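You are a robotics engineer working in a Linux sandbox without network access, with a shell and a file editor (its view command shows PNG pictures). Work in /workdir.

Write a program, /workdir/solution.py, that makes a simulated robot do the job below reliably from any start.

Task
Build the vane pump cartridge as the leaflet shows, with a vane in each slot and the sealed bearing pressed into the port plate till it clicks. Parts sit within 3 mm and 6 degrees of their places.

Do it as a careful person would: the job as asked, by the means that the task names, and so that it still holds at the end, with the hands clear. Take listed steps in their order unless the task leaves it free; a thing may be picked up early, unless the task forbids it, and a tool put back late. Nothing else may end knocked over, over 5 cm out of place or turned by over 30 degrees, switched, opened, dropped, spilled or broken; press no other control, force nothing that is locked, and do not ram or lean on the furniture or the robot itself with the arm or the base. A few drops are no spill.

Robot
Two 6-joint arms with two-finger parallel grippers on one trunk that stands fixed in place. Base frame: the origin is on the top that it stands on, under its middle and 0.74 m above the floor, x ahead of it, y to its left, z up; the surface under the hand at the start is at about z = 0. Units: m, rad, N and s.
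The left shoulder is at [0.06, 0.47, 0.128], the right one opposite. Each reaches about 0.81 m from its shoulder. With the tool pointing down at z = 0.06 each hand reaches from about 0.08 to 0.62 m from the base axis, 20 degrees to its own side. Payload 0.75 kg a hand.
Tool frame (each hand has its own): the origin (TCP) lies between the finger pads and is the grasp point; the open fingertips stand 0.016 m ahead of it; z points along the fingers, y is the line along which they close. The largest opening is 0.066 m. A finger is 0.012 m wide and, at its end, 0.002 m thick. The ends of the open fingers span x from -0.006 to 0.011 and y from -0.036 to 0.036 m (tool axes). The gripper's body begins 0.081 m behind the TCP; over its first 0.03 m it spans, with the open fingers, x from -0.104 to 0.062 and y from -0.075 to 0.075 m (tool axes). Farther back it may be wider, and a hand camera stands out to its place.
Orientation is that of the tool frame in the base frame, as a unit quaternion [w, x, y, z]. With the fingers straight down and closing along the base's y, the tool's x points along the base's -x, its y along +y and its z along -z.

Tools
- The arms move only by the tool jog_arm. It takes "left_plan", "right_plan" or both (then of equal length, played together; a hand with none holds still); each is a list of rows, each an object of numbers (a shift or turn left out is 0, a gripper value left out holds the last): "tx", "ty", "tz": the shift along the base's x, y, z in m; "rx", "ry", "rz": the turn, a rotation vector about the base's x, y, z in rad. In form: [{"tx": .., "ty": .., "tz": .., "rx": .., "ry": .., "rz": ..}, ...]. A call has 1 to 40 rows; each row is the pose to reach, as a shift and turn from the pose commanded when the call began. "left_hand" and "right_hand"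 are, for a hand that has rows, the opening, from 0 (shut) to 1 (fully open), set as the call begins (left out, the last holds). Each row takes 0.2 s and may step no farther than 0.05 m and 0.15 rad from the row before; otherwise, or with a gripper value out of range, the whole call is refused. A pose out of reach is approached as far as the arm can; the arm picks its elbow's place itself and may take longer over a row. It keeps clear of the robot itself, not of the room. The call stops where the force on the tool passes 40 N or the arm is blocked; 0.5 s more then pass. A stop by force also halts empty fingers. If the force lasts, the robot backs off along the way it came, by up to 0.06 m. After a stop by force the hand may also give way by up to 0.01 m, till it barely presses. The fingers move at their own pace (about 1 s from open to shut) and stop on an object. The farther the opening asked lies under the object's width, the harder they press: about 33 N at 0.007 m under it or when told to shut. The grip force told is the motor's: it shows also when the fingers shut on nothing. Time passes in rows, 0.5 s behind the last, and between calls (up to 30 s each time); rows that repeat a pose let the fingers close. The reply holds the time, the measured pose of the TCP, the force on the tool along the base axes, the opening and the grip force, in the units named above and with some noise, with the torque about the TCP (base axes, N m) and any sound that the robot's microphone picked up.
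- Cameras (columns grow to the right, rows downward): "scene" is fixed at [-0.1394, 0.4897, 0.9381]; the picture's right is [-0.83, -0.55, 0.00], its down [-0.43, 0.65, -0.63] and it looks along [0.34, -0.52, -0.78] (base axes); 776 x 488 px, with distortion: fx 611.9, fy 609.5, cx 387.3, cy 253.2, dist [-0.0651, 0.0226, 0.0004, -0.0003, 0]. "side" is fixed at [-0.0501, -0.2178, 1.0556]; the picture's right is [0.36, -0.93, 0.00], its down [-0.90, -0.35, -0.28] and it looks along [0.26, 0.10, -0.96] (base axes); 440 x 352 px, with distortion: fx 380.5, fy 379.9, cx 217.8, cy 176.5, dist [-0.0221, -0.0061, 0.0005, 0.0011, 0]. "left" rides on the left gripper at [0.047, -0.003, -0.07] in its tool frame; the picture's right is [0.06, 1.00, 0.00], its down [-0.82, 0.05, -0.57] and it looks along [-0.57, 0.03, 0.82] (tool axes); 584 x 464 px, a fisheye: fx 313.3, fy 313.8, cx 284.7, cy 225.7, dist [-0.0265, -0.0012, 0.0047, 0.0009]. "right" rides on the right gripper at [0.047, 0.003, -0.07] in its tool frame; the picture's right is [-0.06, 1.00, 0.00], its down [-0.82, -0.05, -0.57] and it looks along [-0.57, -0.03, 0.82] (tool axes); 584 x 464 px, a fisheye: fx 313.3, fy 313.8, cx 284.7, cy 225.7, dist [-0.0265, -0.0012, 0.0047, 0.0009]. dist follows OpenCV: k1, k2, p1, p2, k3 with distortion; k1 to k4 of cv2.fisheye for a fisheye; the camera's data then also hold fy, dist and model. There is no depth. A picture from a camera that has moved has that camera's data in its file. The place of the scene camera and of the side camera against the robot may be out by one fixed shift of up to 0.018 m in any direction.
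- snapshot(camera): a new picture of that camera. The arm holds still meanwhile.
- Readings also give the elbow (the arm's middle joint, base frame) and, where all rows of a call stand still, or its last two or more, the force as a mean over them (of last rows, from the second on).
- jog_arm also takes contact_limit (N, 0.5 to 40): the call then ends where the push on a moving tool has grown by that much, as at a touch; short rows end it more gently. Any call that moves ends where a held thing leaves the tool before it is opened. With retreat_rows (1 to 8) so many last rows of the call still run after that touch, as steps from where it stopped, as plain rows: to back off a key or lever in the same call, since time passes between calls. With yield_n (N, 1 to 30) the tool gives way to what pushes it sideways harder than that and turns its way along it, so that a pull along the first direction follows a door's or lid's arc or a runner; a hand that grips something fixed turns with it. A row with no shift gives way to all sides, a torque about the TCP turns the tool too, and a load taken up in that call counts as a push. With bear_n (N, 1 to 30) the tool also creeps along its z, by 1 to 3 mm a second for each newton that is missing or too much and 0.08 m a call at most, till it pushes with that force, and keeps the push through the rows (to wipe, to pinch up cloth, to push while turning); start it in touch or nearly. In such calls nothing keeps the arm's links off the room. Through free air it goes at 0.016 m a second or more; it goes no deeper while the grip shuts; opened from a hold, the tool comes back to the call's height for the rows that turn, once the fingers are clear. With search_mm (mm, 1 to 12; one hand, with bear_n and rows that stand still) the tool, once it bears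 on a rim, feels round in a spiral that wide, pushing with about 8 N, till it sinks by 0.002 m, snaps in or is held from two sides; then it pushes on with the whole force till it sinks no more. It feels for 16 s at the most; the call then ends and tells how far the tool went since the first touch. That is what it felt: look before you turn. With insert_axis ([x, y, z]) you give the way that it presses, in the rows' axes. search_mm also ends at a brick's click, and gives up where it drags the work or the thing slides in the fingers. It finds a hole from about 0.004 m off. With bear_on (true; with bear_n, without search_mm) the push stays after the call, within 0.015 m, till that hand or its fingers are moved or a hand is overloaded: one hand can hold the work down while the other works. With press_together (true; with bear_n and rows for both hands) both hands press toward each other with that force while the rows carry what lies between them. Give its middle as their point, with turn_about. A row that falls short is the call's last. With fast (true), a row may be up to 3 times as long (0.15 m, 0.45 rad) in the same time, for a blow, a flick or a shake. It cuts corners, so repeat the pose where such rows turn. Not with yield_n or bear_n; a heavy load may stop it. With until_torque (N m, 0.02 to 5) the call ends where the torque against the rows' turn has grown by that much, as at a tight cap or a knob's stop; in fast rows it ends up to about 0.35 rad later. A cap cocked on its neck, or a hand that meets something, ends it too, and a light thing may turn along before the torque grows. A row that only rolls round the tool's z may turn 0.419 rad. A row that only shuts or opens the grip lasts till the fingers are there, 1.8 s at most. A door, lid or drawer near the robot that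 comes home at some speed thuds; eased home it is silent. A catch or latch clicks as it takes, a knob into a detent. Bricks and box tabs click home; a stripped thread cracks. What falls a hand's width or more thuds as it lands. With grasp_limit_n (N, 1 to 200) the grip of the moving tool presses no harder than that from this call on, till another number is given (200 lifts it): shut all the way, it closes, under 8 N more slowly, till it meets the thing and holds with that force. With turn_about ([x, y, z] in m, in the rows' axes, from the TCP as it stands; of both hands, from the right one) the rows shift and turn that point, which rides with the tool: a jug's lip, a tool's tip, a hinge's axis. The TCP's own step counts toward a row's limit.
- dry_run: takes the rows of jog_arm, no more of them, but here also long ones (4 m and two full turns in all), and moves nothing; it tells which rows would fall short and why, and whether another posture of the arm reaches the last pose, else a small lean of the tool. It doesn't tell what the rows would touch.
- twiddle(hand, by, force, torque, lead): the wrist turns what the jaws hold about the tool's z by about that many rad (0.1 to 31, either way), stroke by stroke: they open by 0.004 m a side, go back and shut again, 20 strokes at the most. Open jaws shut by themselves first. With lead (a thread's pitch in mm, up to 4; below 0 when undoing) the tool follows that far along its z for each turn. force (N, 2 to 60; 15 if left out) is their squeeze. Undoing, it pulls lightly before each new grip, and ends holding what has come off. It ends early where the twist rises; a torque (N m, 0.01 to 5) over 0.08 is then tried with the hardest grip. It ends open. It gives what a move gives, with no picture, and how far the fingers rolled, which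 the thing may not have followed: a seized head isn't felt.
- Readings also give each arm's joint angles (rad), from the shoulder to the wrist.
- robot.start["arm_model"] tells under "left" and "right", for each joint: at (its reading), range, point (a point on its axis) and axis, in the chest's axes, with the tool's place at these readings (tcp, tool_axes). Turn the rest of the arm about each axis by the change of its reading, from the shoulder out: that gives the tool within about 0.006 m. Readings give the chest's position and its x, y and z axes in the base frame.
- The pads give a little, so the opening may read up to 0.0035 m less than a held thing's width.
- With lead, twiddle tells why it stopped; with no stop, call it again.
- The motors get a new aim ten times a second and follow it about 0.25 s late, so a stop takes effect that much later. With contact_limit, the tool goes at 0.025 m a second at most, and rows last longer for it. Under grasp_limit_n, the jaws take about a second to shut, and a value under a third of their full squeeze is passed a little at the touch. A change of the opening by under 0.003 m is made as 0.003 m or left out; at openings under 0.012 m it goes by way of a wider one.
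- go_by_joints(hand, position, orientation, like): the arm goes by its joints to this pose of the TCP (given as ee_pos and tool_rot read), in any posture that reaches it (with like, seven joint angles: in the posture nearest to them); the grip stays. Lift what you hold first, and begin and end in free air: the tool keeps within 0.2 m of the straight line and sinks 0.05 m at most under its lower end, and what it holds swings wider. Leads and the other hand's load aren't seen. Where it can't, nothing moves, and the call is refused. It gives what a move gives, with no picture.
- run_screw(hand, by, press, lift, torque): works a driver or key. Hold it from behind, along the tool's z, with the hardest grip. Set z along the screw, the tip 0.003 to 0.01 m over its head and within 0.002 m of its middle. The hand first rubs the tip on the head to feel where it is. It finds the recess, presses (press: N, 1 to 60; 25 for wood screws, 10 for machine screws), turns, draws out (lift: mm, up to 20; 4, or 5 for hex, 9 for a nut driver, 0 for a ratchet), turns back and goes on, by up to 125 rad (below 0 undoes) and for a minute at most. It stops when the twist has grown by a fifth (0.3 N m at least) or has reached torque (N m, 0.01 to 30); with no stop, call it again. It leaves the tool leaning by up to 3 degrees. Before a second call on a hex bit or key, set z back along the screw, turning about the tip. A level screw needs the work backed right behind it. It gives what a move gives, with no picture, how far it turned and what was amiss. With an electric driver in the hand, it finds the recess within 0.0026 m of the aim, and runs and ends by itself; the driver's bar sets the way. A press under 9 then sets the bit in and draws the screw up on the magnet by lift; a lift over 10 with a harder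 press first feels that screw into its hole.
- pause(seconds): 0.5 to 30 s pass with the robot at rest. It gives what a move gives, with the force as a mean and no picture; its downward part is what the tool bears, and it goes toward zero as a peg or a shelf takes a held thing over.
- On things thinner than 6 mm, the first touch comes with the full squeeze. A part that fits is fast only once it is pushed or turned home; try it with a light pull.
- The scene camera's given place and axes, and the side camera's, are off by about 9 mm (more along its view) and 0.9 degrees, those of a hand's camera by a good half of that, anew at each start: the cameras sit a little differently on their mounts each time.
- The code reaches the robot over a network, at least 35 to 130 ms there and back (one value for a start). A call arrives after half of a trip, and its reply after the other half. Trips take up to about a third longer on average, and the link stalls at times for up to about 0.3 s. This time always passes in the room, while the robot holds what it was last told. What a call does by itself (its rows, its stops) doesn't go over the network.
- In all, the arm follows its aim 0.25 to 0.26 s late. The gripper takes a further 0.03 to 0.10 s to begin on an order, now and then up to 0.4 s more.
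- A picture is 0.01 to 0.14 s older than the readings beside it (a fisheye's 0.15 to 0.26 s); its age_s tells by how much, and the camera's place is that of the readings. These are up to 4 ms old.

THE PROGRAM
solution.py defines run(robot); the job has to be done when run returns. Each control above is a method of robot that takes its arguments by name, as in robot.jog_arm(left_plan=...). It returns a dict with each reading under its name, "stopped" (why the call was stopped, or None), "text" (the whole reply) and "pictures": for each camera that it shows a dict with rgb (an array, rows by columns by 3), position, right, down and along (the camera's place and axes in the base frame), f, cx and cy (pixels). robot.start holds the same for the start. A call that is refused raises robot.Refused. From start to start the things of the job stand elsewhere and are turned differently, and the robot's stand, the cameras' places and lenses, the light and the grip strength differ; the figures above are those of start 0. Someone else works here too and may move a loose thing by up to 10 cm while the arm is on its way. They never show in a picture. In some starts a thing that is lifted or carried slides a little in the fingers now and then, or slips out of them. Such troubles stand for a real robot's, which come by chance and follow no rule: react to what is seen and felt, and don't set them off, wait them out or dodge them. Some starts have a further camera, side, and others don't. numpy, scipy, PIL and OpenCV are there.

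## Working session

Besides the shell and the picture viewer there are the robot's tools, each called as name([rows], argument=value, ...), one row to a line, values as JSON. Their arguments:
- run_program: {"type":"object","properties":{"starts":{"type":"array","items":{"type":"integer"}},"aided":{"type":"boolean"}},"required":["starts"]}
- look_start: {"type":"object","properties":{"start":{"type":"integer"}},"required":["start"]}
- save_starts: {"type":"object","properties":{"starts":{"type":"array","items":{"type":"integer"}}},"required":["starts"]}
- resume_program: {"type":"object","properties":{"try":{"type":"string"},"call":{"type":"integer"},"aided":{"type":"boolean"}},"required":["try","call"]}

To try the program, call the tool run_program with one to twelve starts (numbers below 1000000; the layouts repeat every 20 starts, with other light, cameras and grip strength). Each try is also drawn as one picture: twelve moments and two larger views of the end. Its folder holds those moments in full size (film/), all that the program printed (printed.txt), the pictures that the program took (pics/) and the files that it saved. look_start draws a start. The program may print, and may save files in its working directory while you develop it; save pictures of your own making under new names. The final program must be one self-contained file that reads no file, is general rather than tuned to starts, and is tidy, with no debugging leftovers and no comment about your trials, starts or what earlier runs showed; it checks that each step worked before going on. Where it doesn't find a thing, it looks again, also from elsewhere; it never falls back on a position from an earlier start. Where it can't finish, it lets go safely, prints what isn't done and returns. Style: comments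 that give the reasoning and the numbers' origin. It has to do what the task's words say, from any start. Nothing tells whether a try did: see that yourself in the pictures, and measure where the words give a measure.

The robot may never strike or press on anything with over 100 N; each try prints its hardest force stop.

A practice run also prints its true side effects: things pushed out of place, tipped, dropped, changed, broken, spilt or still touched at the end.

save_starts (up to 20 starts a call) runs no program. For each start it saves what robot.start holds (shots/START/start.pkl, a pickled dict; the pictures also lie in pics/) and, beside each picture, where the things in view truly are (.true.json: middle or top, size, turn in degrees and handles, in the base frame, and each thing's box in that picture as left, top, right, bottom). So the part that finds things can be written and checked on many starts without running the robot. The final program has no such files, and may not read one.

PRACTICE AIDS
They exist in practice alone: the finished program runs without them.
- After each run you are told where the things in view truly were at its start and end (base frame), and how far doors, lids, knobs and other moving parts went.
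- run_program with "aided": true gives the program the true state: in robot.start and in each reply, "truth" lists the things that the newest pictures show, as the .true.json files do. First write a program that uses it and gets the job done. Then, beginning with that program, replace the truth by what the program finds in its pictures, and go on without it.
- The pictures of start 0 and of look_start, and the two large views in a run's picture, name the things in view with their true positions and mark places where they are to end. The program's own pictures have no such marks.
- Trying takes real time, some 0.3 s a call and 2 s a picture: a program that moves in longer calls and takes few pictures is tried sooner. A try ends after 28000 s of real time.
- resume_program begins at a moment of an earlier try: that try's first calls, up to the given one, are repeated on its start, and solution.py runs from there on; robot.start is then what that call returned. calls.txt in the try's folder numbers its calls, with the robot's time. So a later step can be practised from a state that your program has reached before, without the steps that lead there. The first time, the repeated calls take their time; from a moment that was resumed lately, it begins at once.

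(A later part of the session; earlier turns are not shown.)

View /tmp/m0.png

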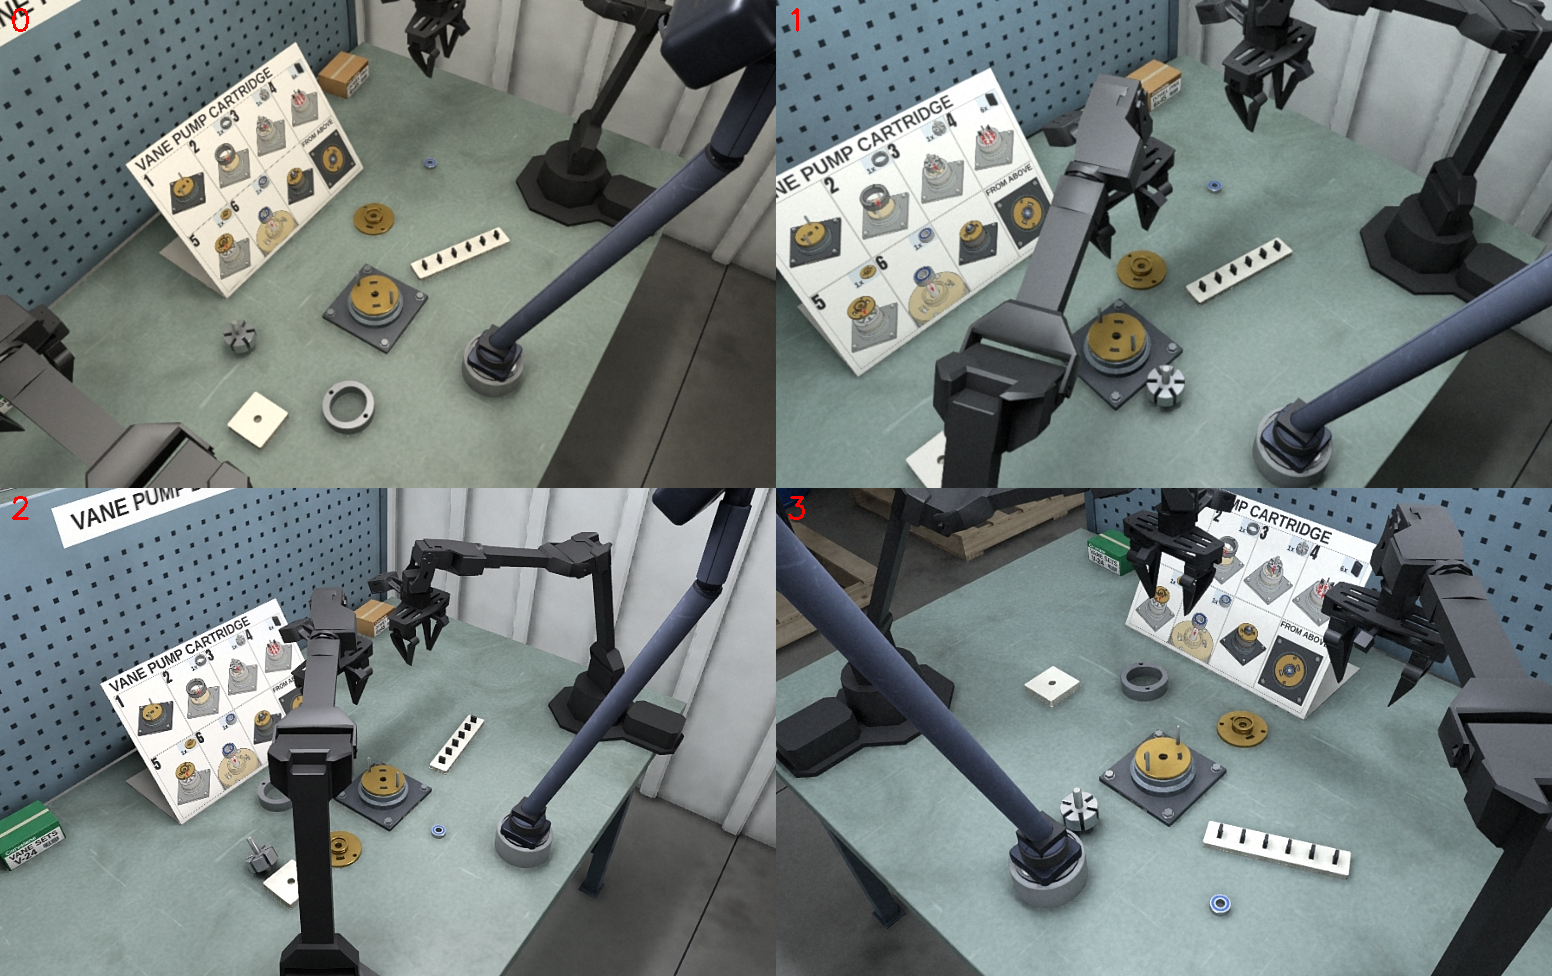

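View /tmp/m1.png

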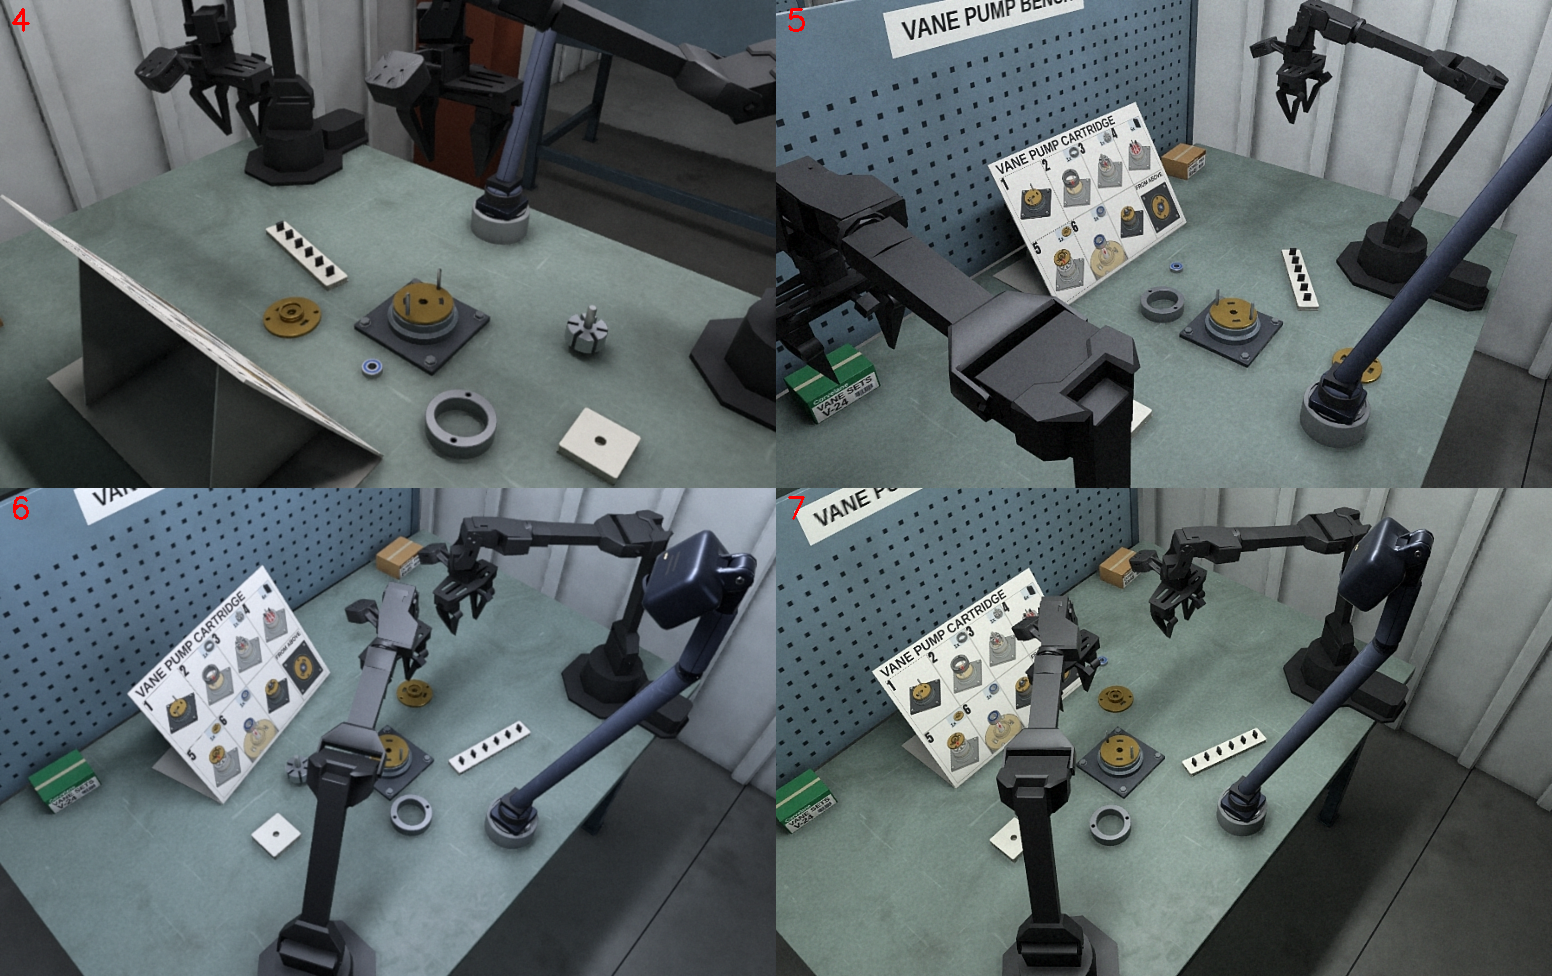

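View /tmp/m2.png

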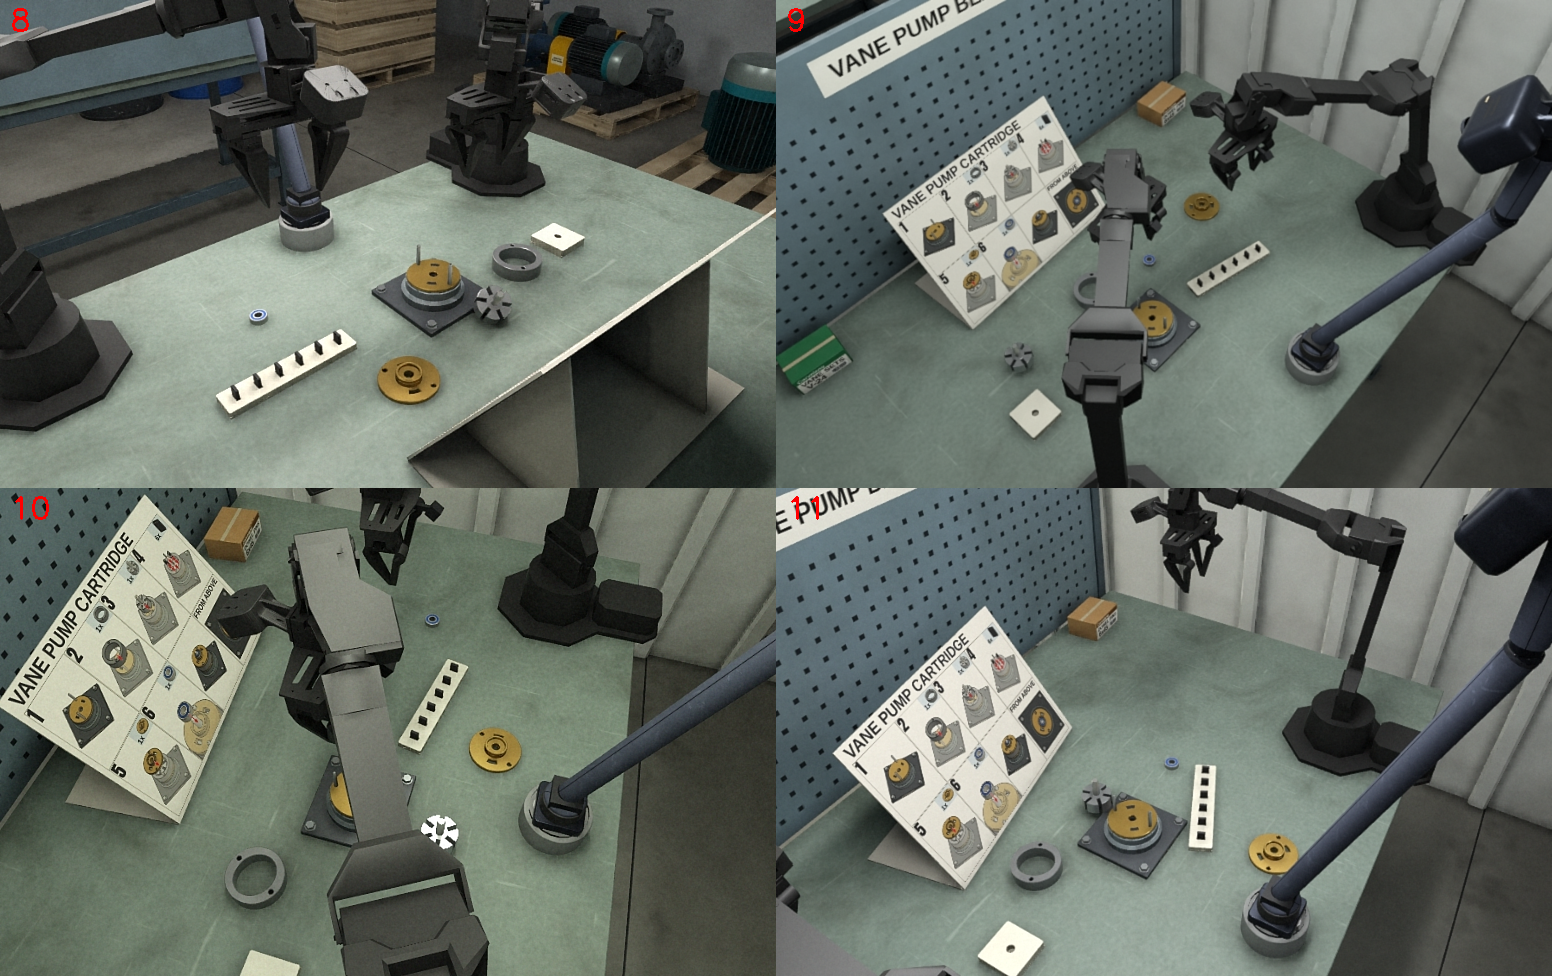

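```bash
cd /workdir && python3 -c "
import json,glob
for i in range(20):
    th={}
    for f in glob.glob(f'shots/{i}/pics/*.true.json'):
        for t in json.load(open(f))['things']:
            th[(t['name'],tuple(t['centre']))]=t
    print('---',i)
    v=0
    for k,t in sorted(th.items()):
        if t['name']=='carbon vane':
            v+=1
            if v>1: continue
        if 'carton' in t['name']: continue
        print('  ',t['name'],t['centre'],t['size'],t['yaw'],t['tilt'],t['foot_top_z'] if i<2 else '',{a:b for a,b in t.items() if a not in('name','centre','size','yaw','tilt','foot_top_z','box')} or '')
    print('  vanes',v)
" | head -170
```

```text
--- 0
   cam ring [0.161, 0.188, 0.012] [0.084, 0.084, 0.024] 87.0 0 [0.0, 0.024] 
   carbon vane [0.124, -0.258, 0.016] [0.014, 0.005, 0.024] -30.0 0 [0.004, 0.028] 
   leaflet [0.565, -0.081, 0.133] [0.42, 0.193, 0.265] -92.0 0 [0.0, 0.265] 
   port plate [0.358, -0.176, 0.01] [0.084, 0.084, 0.019] 64.0 0 [0.0, 0.019] 
   rotor block [0.27, 0.285, 0.008] [0.07, 0.07, 0.016] -90.0 0 [0.0, 0.016] 
   sealed bearing [0.343, -0.375, 0.005] [0.028, 0.028, 0.01] -66.0 0 [0.0, 0.01] 
   slotted rotor [0.391, 0.188, 0.036] [0.054, 0.054, 0.072] 44.0 0 [0.0, 0.072] 
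   vane rack [0.164, -0.189, 0.006] [0.2, 0.04, 0.012] -120.0 0 [0.0, 0.012] 
  vanes 6
--- 1
   cam ring [0.343, 0.204, 0.012] [0.084, 0.084, 0.024] -156.0 0 [0.0, 0.024] 
   carbon vane [0.239, -0.282, 0.016] [0.014, 0.005, 0.024] -11.0 0 [0.004, 0.028] 
   leaflet [0.627, 0.144, 0.133] [0.42, 0.193, 0.265] -88.0 0 [0.0, 0.265] 
   port plate [0.376, -0.09, 0.01] [0.084, 0.084, 0.019] 80.0 0 [0.0, 0.019] 
   rotor block [0.32, 0.335, 0.008] [0.07, 0.07, 0.016] -90.0 0 [0.0, 0.016] 
   sealed bearing [0.424, -0.331, 0.005] [0.028, 0.028, 0.01] 16.0 0 [0.0, 0.01] 
   slotted rotor [0.184, 0.051, 0.036] [0.054, 0.054, 0.072] -18.0 0 [0.0, 0.072] 
   vane rack [0.255, -0.203, 0.006] [0.2, 0.04, 0.012] -101.0 0 [0.0, 0.012] 
  vanes 6
--- 2
   cam ring [0.446, 0.18, 0.012] [0.084, 0.084, 0.024] 104.0 0  
   carbon vane [0.242, -0.094, 0.016] [0.014, 0.005, 0.024] 8.0 0  
   leaflet [0.627, 0.139, 0.133] [0.42, 0.193, 0.265] -92.0 0  
   port plate [0.262, 0.212, 0.01] [0.084, 0.084, 0.019] 97.0 0  
   rotor block [0.271, 0.324, 0.008] [0.07, 0.07, 0.016] -93.0 0  
   sealed bearing [0.141, 0.066, 0.005] [0.028, 0.028, 0.01] -15.0 0  
   slotted rotor [0.348, 0.325, 0.033] [0.054, 0.054, 0.072] 54.0 33  
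   vane rack [0.253, -0.173, 0.006] [0.2, 0.04, 0.012] -82.0 0  
  vanes 6
--- 3
   cam ring [0.381, 0.166, 0.012] [0.084, 0.084, 0.024] 141.0 0  
   carbon vane [0.195, -0.137, 0.016] [0.014, 0.005, 0.024] 24.0 0  
   leaflet [0.587, 0.106, 0.133] [0.42, 0.193, 0.265] -92.0 0  
   port plate [0.399, -0.033, 0.01] [0.084, 0.084, 0.019] -155.0 0  
   rotor block [0.27, 0.285, 0.008] [0.07, 0.07, 0.016] -90.0 0  
   sealed bearing [0.107, -0.203, 0.005] [0.028, 0.028, 0.01] 42.0 0  
   slotted rotor [0.091, 0.033, 0.036] [0.054, 0.054, 0.072] -7.0 0  
   vane rack [0.227, -0.211, 0.006] [0.2, 0.04, 0.012] -66.0 0  
  vanes 6
--- 4
   cam ring [0.4, 0.196, 0.012] [0.084, 0.084, 0.024] -69.0 0  
   carbon vane [0.263, -0.281, 0.016] [0.014, 0.005, 0.024] -12.0 0  
   leaflet [0.589, -0.055, 0.133] [0.42, 0.193, 0.265] -89.0 0  
   port plate [0.396, -0.104, 0.01] [0.084, 0.084, 0.019] 53.0 0  
   rotor block [0.32, 0.335, 0.008] [0.07, 0.07, 0.016] -90.0 0  
   sealed bearing [0.398, 0.054, 0.005] [0.028, 0.028, 0.01] 66.0 0  
   slotted rotor [0.176, 0.246, 0.036] [0.054, 0.054, 0.072] 110.0 0  
   vane rack [0.28, -0.202, 0.006] [0.2, 0.04, 0.012] -102.0 0  
  vanes 6
--- 5
   cam ring [0.376, -0.079, 0.012] [0.084, 0.084, 0.024] -102.0 0  
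   carbon vane [0.155, -0.253, 0.016] [0.014, 0.005, 0.024] 35.0 0  
   port plate [0.012, -0.143, 0.01] [0.084, 0.084, 0.019] -44.0 0  
   rotor block [0.27, 0.185, 0.008] [0.07, 0.07, 0.016] -90.0 0  
   sealed bearing [0.427, -0.205, 0.005] [0.028, 0.028, 0.01] -154.0 0  
   slotted rotor [0.382, 0.189, 0.036] [0.054, 0.054, 0.072] 91.0 0  
   vane rack [0.201, -0.319, 0.006] [0.2, 0.04, 0.012] -55.0 0  
  vanes 6
--- 6
   cam ring [0.158, 0.119, 0.012] [0.084, 0.084, 0.024] -27.0 0  
   carbon vane [0.13, -0.207, 0.016] [0.014, 0.005, 0.024] -13.0 0  
   leaflet [0.605, 0.182, 0.133] [0.42, 0.193, 0.265] -75.0 0  
   port plate [0.376, -0.135, 0.01] [0.084, 0.084, 0.019] -17.0 0  
   rotor block [0.32, 0.335, 0.008] [0.07, 0.07, 0.016] -90.0 0  
   sealed bearing [0.416, 0.06, 0.005] [0.028, 0.028, 0.01] -137.0 0  
   slotted rotor [0.397, 0.204, 0.036] [0.054, 0.054, 0.072] 27.0 0  
   vane rack [0.149, -0.129, 0.006] [0.2, 0.04, 0.012] -103.0 0  
  vanes 6
--- 7
   cam ring [0.19, 0.19, 0.012] [0.084, 0.084, 0.024] 144.0 0  
   carbon vane [0.091, -0.189, 0.016] [0.014, 0.005, 0.024] -22.0 0  
   leaflet [0.61, 0.117, 0.133] [0.42, 0.193, 0.265] -90.0 0  
   port plate [0.418, -0.086, 0.01] [0.084, 0.084, 0.019] -44.0 0  
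   rotor block [0.32, 0.335, 0.008] [0.07, 0.07, 0.016] -90.0 0  
   sealed bearing [0.529, -0.16, 0.005] [0.028, 0.028, 0.01] -42.0 0  
   slotted rotor [0.444, 0.127, 0.036] [0.054, 0.054, 0.072] 44.0 0  
   vane rack [0.121, -0.115, 0.006] [0.2, 0.04, 0.012] -112.0 0  
  vanes 6
--- 8
   cam ring [0.321, 0.216, 0.012] [0.084, 0.084, 0.024] -126.0 0  
   carbon vane [0.281, -0.295, 0.016] [0.014, 0.005, 0.024] 0.0 0  
   leaflet [0.595, 0.017, 0.133] [0.42, 0.193, 0.265] -93.0 0  
   port plate [0.397, -0.102, 0.01] [0.084, 0.084, 0.019] 116.0 0  
   rotor block [0.32, 0.335, 0.008] [0.07, 0.07, 0.016] -90.0 0  
   sealed bearing [0.152, -0.19, 0.005] [0.028, 0.028, 0.01] -103.0 0  
   slotted rotor [0.384, 0.08, 0.033] [0.054, 0.054, 0.072] 44.0 33  
   vane rack [0.282, -0.215, 0.006] [0.2, 0.04, 0.012] -90.0 0  
  vanes 6
--- 9
   cam ring [0.438, 0.168, 0.012] [0.084, 0.084, 0.024] -129.0 0  
   carbon vane [0.243, -0.149, 0.016] [0.014, 0.005, 0.024] -13.0 0  
   leaflet [0.671, 0.196, 0.133] [0.42, 0.193, 0.265] -86.0 0  
   port plate [0.425, -0.172, 0.01] [0.084, 0.084, 0.019] 7.0 0  
   rotor block [0.32, 0.435, 0.008] [0.07, 0.07, 0.016] -90.0 0  
   sealed bearing [0.408, 0.027, 0.005] [0.028, 0.028, 0.01] -112.0 0  
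   slotted rotor [0.427, 0.381, 0.036] [0.054, 0.054, 0.072] -8.0 0  
   vane rack [0.262, -0.071, 0.006] [0.2, 0.04, 0.012] -103.0 0  
  vanes 6
--- 10
   cam ring [0.388, 0.205, 0.012] [0.084, 0.084, 0.024] 62.0 0  
   carbon vane [0.207, -0.244, 0.016] [0.014, 0.005, 0.024] -11.0 0  
   leaflet [0.649, -0.042, 0.133] [0.42, 0.193, 0.265] -85.0 0  
   port plate [0.107, -0.105, 0.01] [0.084, 0.084, 0.019] -131.0 0  
   rotor block [0.32, 0.335, 0.008] [0.07, 0.07, 0.016] -90.0 0  
   sealed bearing [0.273, -0.357, 0.005] [0.028, 0.028, 0.01] 76.0 0  
   slotted rotor [0.157, 0.076, 0.036] [0.054, 0.054, 0.072] -25.0 0  
   vane rack [0.222, -0.165, 0.006] [0.2, 0.04, 0.012] -101.0 0  
  vanes 6
--- 11
   cam ring [0.383, 0.094, 0.012] [0.084, 0.084, 0.024] 26.0 0  
   carbon vane [0.175, -0.094, 0.016] [0.014, 0.005, 0.024] 25.0 0  
   port plate [0.056, -0.132, 0.01] [0.084, 0.084, 0.019] -171.0 0  
   rotor block [0.32, 0.235, 0.008] [0.07, 0.07, 0.016] -90.0 0  
   sealed bearing [0.312, -0.234, 0.005] [0.028, 0.028, 0.01] 68.0 0  
   slotted rotor [0.375, -0.072, 0.036] [0.054, 0.054, 0.072] -102.0 0  
   vane rack [0.209, -0.167, 0.006] [0.2, 0.04, 0.012] -65.0 0  
  vanes 6
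--- 12
   cam ring [0.22, 0.312, 0.012] [0.084, 0.084, 0.024] 158.0 0  
   carbon vane [0.292, -0.184, 0.016] [0.014, 0.005, 0.024] -25.0 0  
   leaflet [0.617, 0.087, 0.133] [0.42, 0.193, 0.265] -82.0 0  
   port plate [0.42, 0.048, 0.01] [0.084, 0.084, 0.019] -178.0 0  
   rotor block [0.32, 0.435, 0.008] [0.07, 0.07, 0.016] -90.0 0  
   sealed bearing [0.211, -0.023, 0.005] [0.028, 0.028, 0.01] 91.0 0  
   slotted rotor [0.139, 0.098, 0.036] [0.054, 0.054, 0.072] 123.0 0  
   vane rack [0.326, -0.111, 0.006] [0.2, 0.04, 0.012] -115.0 0  
  vanes 6
--- 13
   cam ring [0.05, 0.214, 0.012] [0.084, 0.084, 0.024] 153.0 0  
   carbon vane [0.073, -0.085, 0.016] [0.014, 0.005, 0.024] 22.0 0  
   leaflet [0.622, 0.119, 0.133] [0.42, 0.193, 0.265] -89.0 0  
   port plate [0.377, 0.037, 0.01] [0.084, 0.084, 0.019] -81.0 0  
   rotor block [0.305, 0.255, 0.008] [0.07, 0.07, 0.016] -100.0 0  
   sealed bearing [0.35, -0.086, 0.005] [0.028, 0.028, 0.01] 86.0 0  
   slotted rotor [0.285, 0.34, 0.033] [0.054, 0.054, 0.072] 176.0 33  
   vane rack [0.103, -0.159, 0.006] [0.2, 0.04, 0.012] -68.0 0  
  vanes 6
--- 14
   cam ring [0.422, 0.156, 0.012] [0.084, 0.084, 0.024] -159.0 0  
   carbon vane [0.108, -0.037, 0.016] [0.014, 0.005, 0.024] 26.0 0  
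   leaflet [0.63, 0.134, 0.133] [0.42, 0.193, 0.265] -80.0 0  
   port plate [0.385, -0.084, 0.01] [0.084, 0.084, 0.019] -85.0 0  
   rotor block [0.32, 0.335, 0.008] [0.07, 0.07, 0.016] -90.0 0  
   sealed bearing [0.289, -0.29, 0.005] [0.028, 0.028, 0.01] 79.0 0  
   slotted rotor [0.224, 0.258, 0.036] [0.054, 0.054, 0.072] -172.0 0  
   vane rack [0.143, -0.109, 0.006] [0.2, 0.04, 0.012] -64.0 0  
  vanes 6
--- 15
   cam ring [0.388, 0.197, 0.012] [0.084, 0.084, 0.024] 82.0 0  
   carbon vane [0.184, -0.084, 0.016] [0.014, 0.005, 0.024] 16.0 0  
   leaflet [0.601, 0.097, 0.133] [0.42, 0.193, 0.265] -83.0 0  
   port plate [0.379, -0.002, 0.01] [0.084, 0.084, 0.019] -159.0 0  
   rotor block [0.27, 0.385, 0.008] [0.07, 0.07, 0.016] -90.0 0  
   sealed bearing [0.325, -0.09, 0.005] [0.028, 0.028, 0.01] 107.0 0  
   slotted rotor [0.193, 0.256, 0.036] [0.054, 0.054, 0.072] 121.0 0  
   vane rack [0.206, -0.161, 0.006] [0.2, 0.04, 0.012] -74.0 0  
  vanes 6
--- 16
   cam ring [0.15, 0.052, 0.012] [0.084, 0.084, 0.024] -90.0 0  
   carbon vane [0.245, -0.154, 0.016] [0.014, 0.005, 0.024] -17.0 0  
   leaflet [0.626, 0.023, 0.133] [0.42, 0.193, 0.265] -88.0 0  
   port plate [0.41, -0.117, 0.01] [0.084, 0.084, 0.019] 8.0 0  
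   rotor block [0.32, 0.435, 0.008] [0.07, 0.07, 0.016] -90.0 0  
   sealed bearing [0.442, 0.015, 0.005] [0.028, 0.028, 0.01] -137.0 0  
   slotted rotor [0.441, 0.298, 0.036] [0.054, 0.054, 0.072] 55.0 0  
   vane rack [0.268, -0.078, 0.006] [0.2, 0.04, 0.012] -107.0 0  
  vanes 6
--- 17
   cam ring [0.327, 0.306, 0.012] [0.084, 0.084, 0.024] 73.0 0  
```

```bash
cd /workdir && python3 -c "
import pickle, cv2, numpy as np
ims=[]
for i in range(20):
    s=pickle.load(open(f'shots/{i}/start.pkl','rb'))
    p=s['pictures']
    print(i, p['side']['rgb'].shape, p['side']['position'], p['side']['f'],p['side']['along'])
    im=cv2.resize(p['side']['rgb'][:,:,::-1],(440,352))
    cv2.putText(im,str(i),(10,30),0,1,(0,0,255),2)
    ims.append(im)
m=np.vstack([np.hstack(ims[4*k:4*k+4]) for k in range(3)])
cv2.imwrite(f'/tmp/s.png',m)
"
```

```text
0 (352, 440, 3) [-0.0501 -0.2178  1.0556] 380.5 [ 0.259   0.1007 -0.9606]
1 (352, 440, 3) [-0.0346  0.0666  1.3649] 455.8 [ 0.2574 -0.0612 -0.9644]
2 (352, 440, 3) [0.1281 0.1527 0.992 ] 375.7 [ 0.1733 -0.1532 -0.9729]
3 (352, 440, 3) [-0.0685 -0.1025  1.3464] 455.8 [ 0.2494  0.0565 -0.9667]
4 (352, 440, 3) [ 0.0678 -0.1295  0.933 ] 349.8 [ 0.2045  0.1099 -0.9727]
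5 (352, 440, 3) [0.3024 0.0496 1.1266] 391.9 [-0.0407 -0.1693 -0.9847]
6 (352, 440, 3) [-0.185   0.0471  1.3211] 455.8 [ 0.3379 -0.0394 -0.9403]
7 (352, 440, 3) [-0.0271  0.1349  1.0311] 398.0 [ 0.2548 -0.0929 -0.9625]
8 (352, 440, 3) [0.0777 0.1039 0.9233] 364.2 [ 0.1783 -0.1555 -0.9716]
9 (352, 440, 3) [-0.0596 -0.1161  1.2984] 455.8 [ 0.3006  0.1111 -0.9473]
10 (352, 440, 3) [-0.0748 -0.1393  1.2832] 455.8 [ 0.2709  0.0673 -0.9603]
11 (352, 440, 3) [ 0.0133 -0.2047  1.0517] 406.3 [ 0.231   0.0187 -0.9728]
12 (352, 440, 3) [ 0.1322 -0.024   0.9612] 332.7 [ 0.0953  0.1219 -0.988 ]
13 (352, 440, 3) [ 0.0634 -0.1775  1.0082] 357.1 [ 0.0804  0.2384 -0.9678]
14 (352, 440, 3) [ 0.1518 -0.1614  1.0338] 371.7 [ 0.0745  0.2001 -0.9769]
15 (352, 440, 3) [ 0.1577 -0.2788  0.923 ] 382.5 [ 0.0844  0.327  -0.9412]
16 (352, 440, 3) [0.0365 0.127  1.0066] 356.4 [ 0.2267 -0.0875 -0.97  ]
17 (352, 440, 3) [-0.083   0.1965  1.3315] 455.8 [ 0.302  -0.0542 -0.9518]
18 (352, 440, 3) [-0.0807  0.3675  1.3079] 455.8 [ 0.289  -0.2429 -0.926 ]
19 (352, 440, 3) [-0.0409  0.2371  1.3697] 455.8 [ 0.2095 -0.1237 -0.9699]
```

View /tmp/s.png

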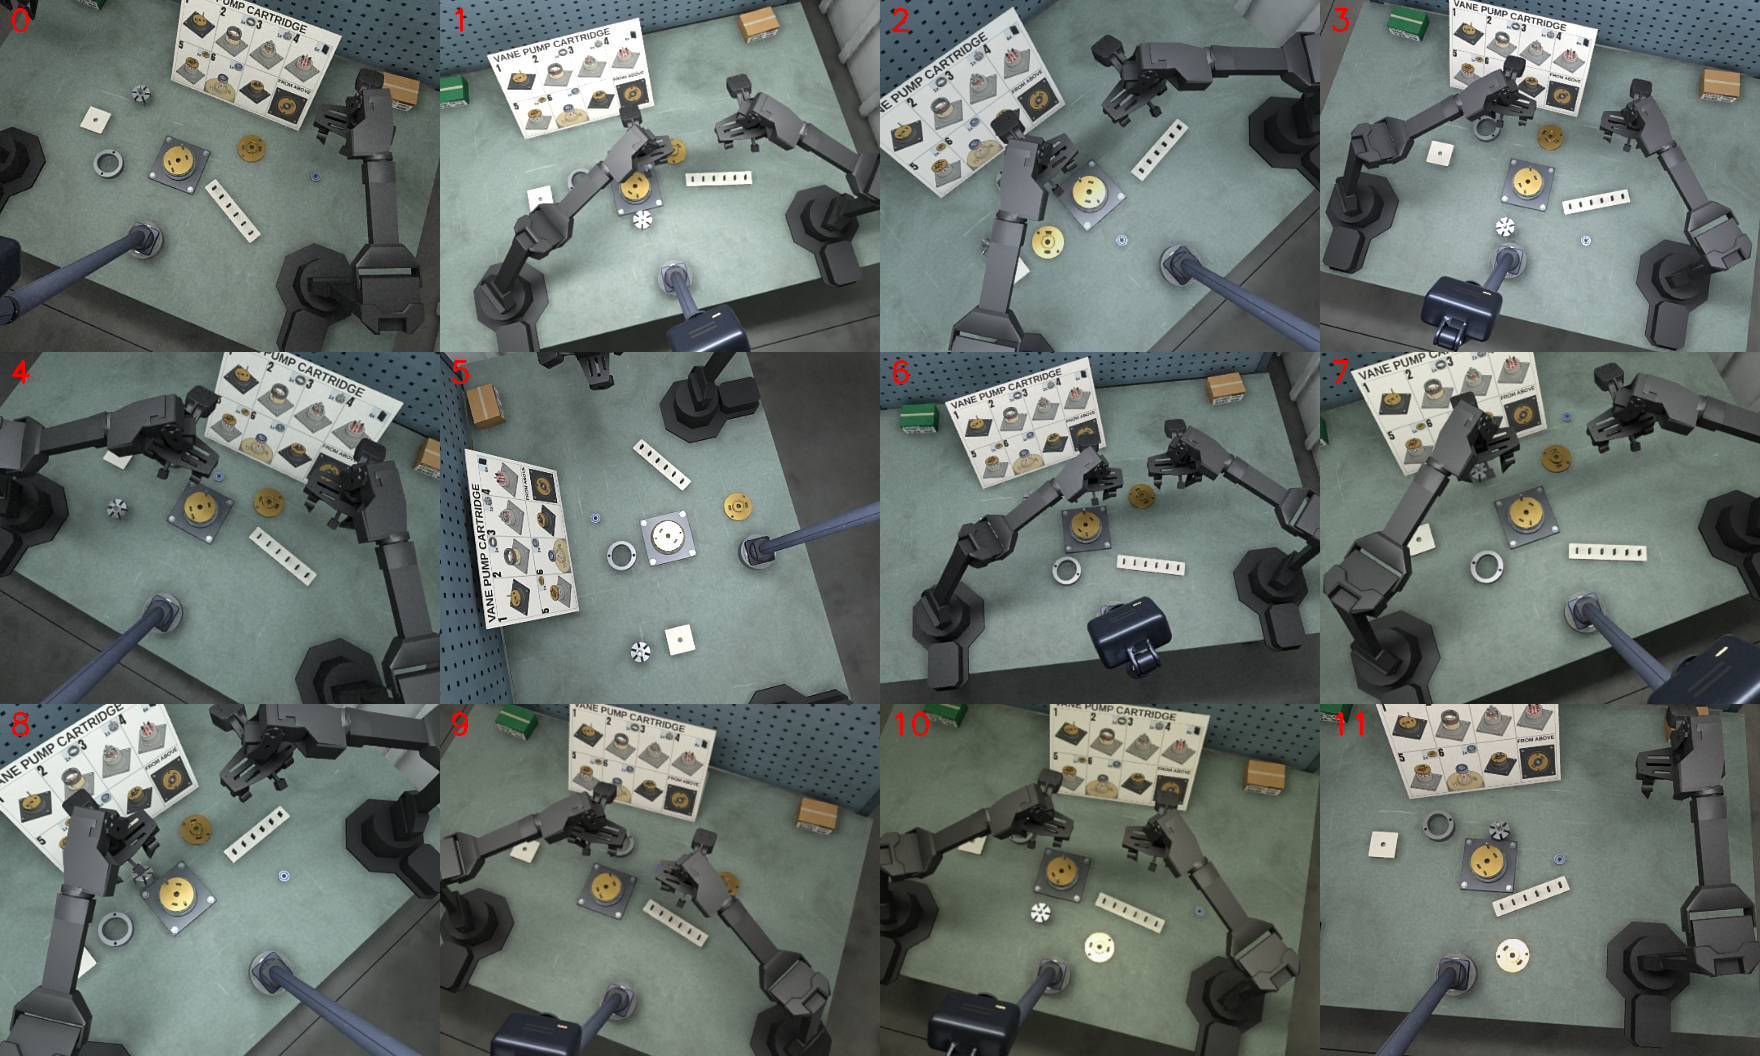

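```bash
mkdir -p /workdir/dev && cd /workdir && cat > dev/lib0.py <<'EOF'
import numpy as np, cv2, pickle, time
from scipy.spatial.transform import Rotation as Rot
def q2R(q): return Rot.from_quat([q[1],q[2],q[3],q[0]]).as_matrix()
def R2q(R):
    q=Rot.from_matrix(R).as_quat(); return [q[3],q[0],q[1],q[2]]
def Rz(a): return Rot.from_rotvec([0,0,a]).as_matrix()
def Ry(a): return Rot.from_rotvec([0,a,0]).as_matrix()
def Rx(a): return Rot.from_rotvec([a,0,0]).as_matrix()
DOWN=np.diag([-1.,1,-1])
LOG=[]
class Arm:
    def __init__(s,robot,side):
        s.r=robot; s.side=side; s.last=robot.start
        s.p,s.R=s.read()
    def read(s):
        return np.array(s.last[s.side+'_ee_pos']),q2R(s.last[s.side+'_tool_rot'])
    def rows(s,p,R,step=0.04,astep=0.12,hold=0):
        d=np.array(p)-s.p; w=Rot.from_matrix(R@s.R.T).as_rotvec()
        n=int(max(1,np.ceil(np.linalg.norm(d)/step),np.ceil(np.linalg.norm(w)/astep)))
        rows=[dict(zip(('tx','ty','tz','rx','ry','rz'),map(float,np.r_[d,w]*(i+1)/n))) for i in range(n)]
        return rows+[rows[-1]]*hold
    def move(s,p=None,R=None,hand=None,step=0.04,astep=0.12,hold=0,**kw):
        p=s.p if p is None else np.array(p,float); R=s.R if R is None else R
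        a={s.side+'_plan':s.rows(p,R,step,astep,hold)}
        if hand is not None: a[s.side+'_hand']=hand
        s.last=s.r.jog_arm(**a,**kw)
        s.p,s.R=p,R
        pm,Rm=s.read()
        print(s.side,'t',s.last['clock'],'cmd',np.round(p,4),'err',np.round((pm-p)*1e3,1),'rot',np.round(np.degrees(Rot.from_matrix(Rm@R.T).as_rotvec()),2),'F',s.last[s.side+'_force'],'w',s.last[s.side+'_grip_width'],s.last[s.side+'_grip_force'],s.last['stopped'],list(s.last.get('pictures',{})))
        return s.last
def snap(robot,cam,name):
    r=robot.snapshot(camera=cam)
    pickle.dump(r,open(name+'.pkl','wb'))
    cv2.imwrite(name+'.png',r['pictures'][cam]['rgb'][:,:,::-1])
    return r
EOF
cat > dev/e1.py <<'EOF'
def run(robot):
    L=Arm(robot,'left'); Rr=Arm(robot,'right')
    r=Rr.move([0.36,-0.2,0.27],Ry(-0.35)@DOWN)
    print(r['text'])
    print(r.keys())
    for i,(y,z,x) in enumerate([(-0.2,0.25,0.47),(-0.08,0.25,0.47),(0.04,0.25,0.47),(0.04,0.16,0.42),(-0.08,0.16,0.42),(-0.2,0.16,0.42)]):
        Rr.move([x,y,z],Ry(-0.35)@DOWN)
        r=snap(robot,'right',f'leaf{i}')
    print(r['text'])
    Rr.move([0.36,-0.176,0.16],DOWN)
    Rr.move([0.38,-0.176,0.06],DOWN); snap(robot,'right','port0')
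    Rr.move([0.38,-0.176,0.05],Ry(0.45)@DOWN); snap(robot,'right','port1')
    Rr.move([0.30,-0.0,0.16],DOWN); snap(robot,'right','fix0')
    Rr.move([0.26,-0.0,0.12],DOWN); snap(robot,'right','fix1')
    Rr.move([0.26,-0.0,0.11],Ry(0.5)@DOWN); snap(robot,'right','fix2')
    Rr.move([0.2,-0.15,0.12],DOWN)
    Rr.move([0.188,-0.148,0.06],Rz(np.radians(-30))@DOWN); snap(robot,'right','vane0')
    Rr.move([0.188,-0.148,0.06],Rz(np.radians(60))@DOWN); snap(robot,'right','vane1')
    Rr.move([0.343,-0.375,0.12],DOWN)
    Rr.move([0.343,-0.375,0.04],DOWN); snap(robot,'right','bear0')
    Rr.move([0.343,-0.375,0.2],DOWN)
    L.move([0.39,0.19,0.2],DOWN)
    L.move([0.39,0.19,0.11],DOWN); snap(robot,'left','rot0')
    L.move([0.33,0.19,0.08],Ry(-0.5)@DOWN); snap(robot,'left','rot1')
    L.move([0.18,0.19,0.12],DOWN)
    L.move([0.18,0.19,0.07],DOWN); snap(robot,'left','ring0')
    L.move([0.17,0.19,0.07],Ry(0.5)@DOWN); snap(robot,'left','ring1')
    L.move([0.17,0.19,0.2],DOWN,hand=0.0); snap(robot,'left','shut')
EOF
cat dev/lib0.py dev/e1.py > solution.py
```

```text
(no output)
```

run_program(starts=[0], aided=true)

```text
start 0: the program ran to its end; ended at 40 s after 45 calls; force stops 0; side effects: none; picture: runs/002_start0/film.png
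truly, at the start (base frame, m): cam ring middle [0.161, 0.188, 0.012], turned 87.0 degrees; slotted rotor middle [0.391, 0.188, 0.036], turned 44.0 degrees; carbon vane middle [0.204, -0.12, 0.016], turned -30.0 degrees; carbon vane middle [0.188, -0.148, 0.016], turned -30.0 degrees; carbon vane middle [0.172, -0.175, 0.016], turned -30.0 degrees; carbon vane middle [0.156, -0.203, 0.016], turned -30.0 degrees; carbon vane middle [0.14, -0.231, 0.016], turned -30.0 degrees; carbon vane middle [0.124, -0.258, 0.016], turned -30.0 degrees; port plate middle [0.358, -0.176, 0.01], turned 64.0 degrees; sealed bearing middle [0.343, -0.375, 0.005], turned -66.0 degrees; rotor block middle [0.27, 0.285, 0.008], turned -90.0 degrees; vane rack middle [0.164, -0.189, 0.006], turned -120.0 degrees; vane sets carton middle [0.68, 0.51, 0.025], turned -94.0 degrees; leaflet middle [0.565, -0.081, 0.133], turned -92.0 degrees
truly, at the end (base frame, m): cam ring middle [0.161, 0.188, 0.012], turned 87.0 degrees; slotted rotor middle [0.391, 0.188, 0.036], turned 44.0 degrees; carbon vane middle [0.204, -0.12, 0.016], turned -30.0 degrees; carbon vane middle [0.188, -0.148, 0.016], turned -30.0 degrees; carbon vane middle [0.172, -0.175, 0.016], turned -30.0 degrees; carbon vane middle [0.156, -0.203, 0.016], turned -30.0 degrees; carbon vane middle [0.14, -0.231, 0.016], turned -30.0 degrees; carbon vane middle [0.124, -0.258, 0.016], turned -30.0 degrees; port plate middle [0.358, -0.176, 0.01], turned 64.0 degrees; sealed bearing middle [0.343, -0.375, 0.005], turned -66.0 degrees; rotor block middle [0.27, 0.285, 0.008], turned -90.0 degrees; dowel pins carton middle [0.68, -0.52, 0.025], turned -85.0 degrees; vane rack middle [0.164, -0.189, 0.006], turned -120.0 degrees
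md [ 0.42 -0.2   0.16] err [   0.9 -116.6   -6.6] rot [-0.34  0.47 -0.06] F [7.4, 5.8, 1.5] w 0.0659 0.0 None []
taken
right t 10.0 cmd [ 0.36  -0.176  0.16 ] err [  -1.3 -121.6   -3.3] rot [-0.46 -0.23 -0.34] F [-7.5, -5.7, -3.4] w 0.0659 0.1 None []
right t 11.1 cmd [ 0.38  -0.176  0.06 ] err [  -1.7 -115.7    2.6] rot [ 0.   -0.57  0.11] F [0.8, 1.8, 3.0] w 0.0659 0.0 None []
right t 12.7 cmd [ 0.38  -0.176  0.05 ] err [  -4.4 -117.1   -0.2] rot [-0.22 -0.6   0.05] F [-11.1, -3.8, 1.5] w 0.0659 0.1 None []
right t 14.6 cmd [ 0.3  -0.    0.16] err [  -0.8 -121.9   -7.3] rot [-1.26  0.46  0.11] F [-1.4, -3.5, -5.0] w 0.0659 0.2 None []
right t 15.6 cmd [ 0.26 -0.    0.12] err [   0.  -119.8   -5.4] rot [-1.15  0.    0.  ] F [6.7, 10.1, 0.2] w 0.0659 0.1 None []
right t 17.2 cmd [ 0.26 -0.    0.11] err [  -3.3 -121.3   -3.6] rot [-0.75 -0.52 -0.16] F [-6.8, -8.3, -1.4] w 0.0659 0.1 None []
right t 18.8 cmd [ 0.2  -0.15  0.12] err [   0.5 -118.8    0.4] rot [-0.34 -0.11 -0.11] F [5.3, 4.7, 1.2] w 0.0659 0.1 None []
right t 20.4 cmd [ 0.188 -0.148  0.06 ] err [   2.4 -119.5    4. ] rot [-0.46 -0.83 -0.02] F [2.4, 0.1, 3.4] w 0.0659 0.1 None []
right t 23.9 cmd [ 0.188 -0.148  0.06 ] err [  -1.3 -118.3    1. ] rot [ 0.4   0.23 -0.1 ] F [2.2, 5.8, 0.4] w 0.0659 0.0 None []
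right t 26.3 cmd [ 0.343 -0.375  0.12 ] err [  -7.9 -116.    -2.6] rot [0.46 0.   0.57] F [-7.1, 1.0, -2.2] w 0.0659 0.1 None []
right t 27.3 cmd [ 0.343 -0.375  0.04 ] err [  -2.5 -116.     4.4] rot [ 0.46 -0.69  0.11] F [1.5, 0.3, 3.4] w 0.0659 0.1 None []
right t 28.7 cmd [ 0.343 -0.375  0.2  ] err [  -1.2 -116.2   -8.2] rot [0.57 0.8  0.11] F [0.4, -0.3, -5.4] w 0.0659 0.1 None []
left t 30.8 cmd [0.39 0.19 0.2 ] err [-3.   3.2 -1.4] rot [ 0.8   0.34 -0.46] F [-7.7, 8.0, -3.7] w 0.0659 0.1 None []
left t 32.0 cmd [0.39 0.19 0.11] err [-1.1  2.6  3.6] rot [ 0.34 -0.34 -0.34] F [0.5, -0.2, 3.1] w 0.0659 0.1 None []
left t 33.6 cmd [0.33 0.19 0.08] err [ 0.3  1.2 -3.4] rot [0.92 0.16 0.12] F [5.2, -7.4, -1.1] w 0.0659 0.1 None []
left t 35.2 cmd [0.18 0.19 0.12] err [ 1.1  4.7 -4.7] rot [ 1.6  -0.8   0.46] F [0.3, -0.3, -5.3] w 0.0659 0.1 None []
left t 36.2 cmd [0.18 0.19 0.07] err [1.3 0.9 5.8] rot [ 0.23 -1.15  0.34] F [0.3, -0.6, 4.1] w 0.0659 0.0 None []
left t 37.8 cmd [0.17 0.19 0.07] err [-2.6  3.9  1.4] rot [ 1.11 -0.99 -0.28] F [-5.6, 5.8, -0.2] w 0.0659 0.1 None []
left t 39.4 cmd [0.17 0.19 0.2 ] err [ 1.6  3.2 -5.5] rot [ 1.72  0.11 -0.23] F [1.5, 0.8, -4.8] w 0.0 23.9 None []
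```

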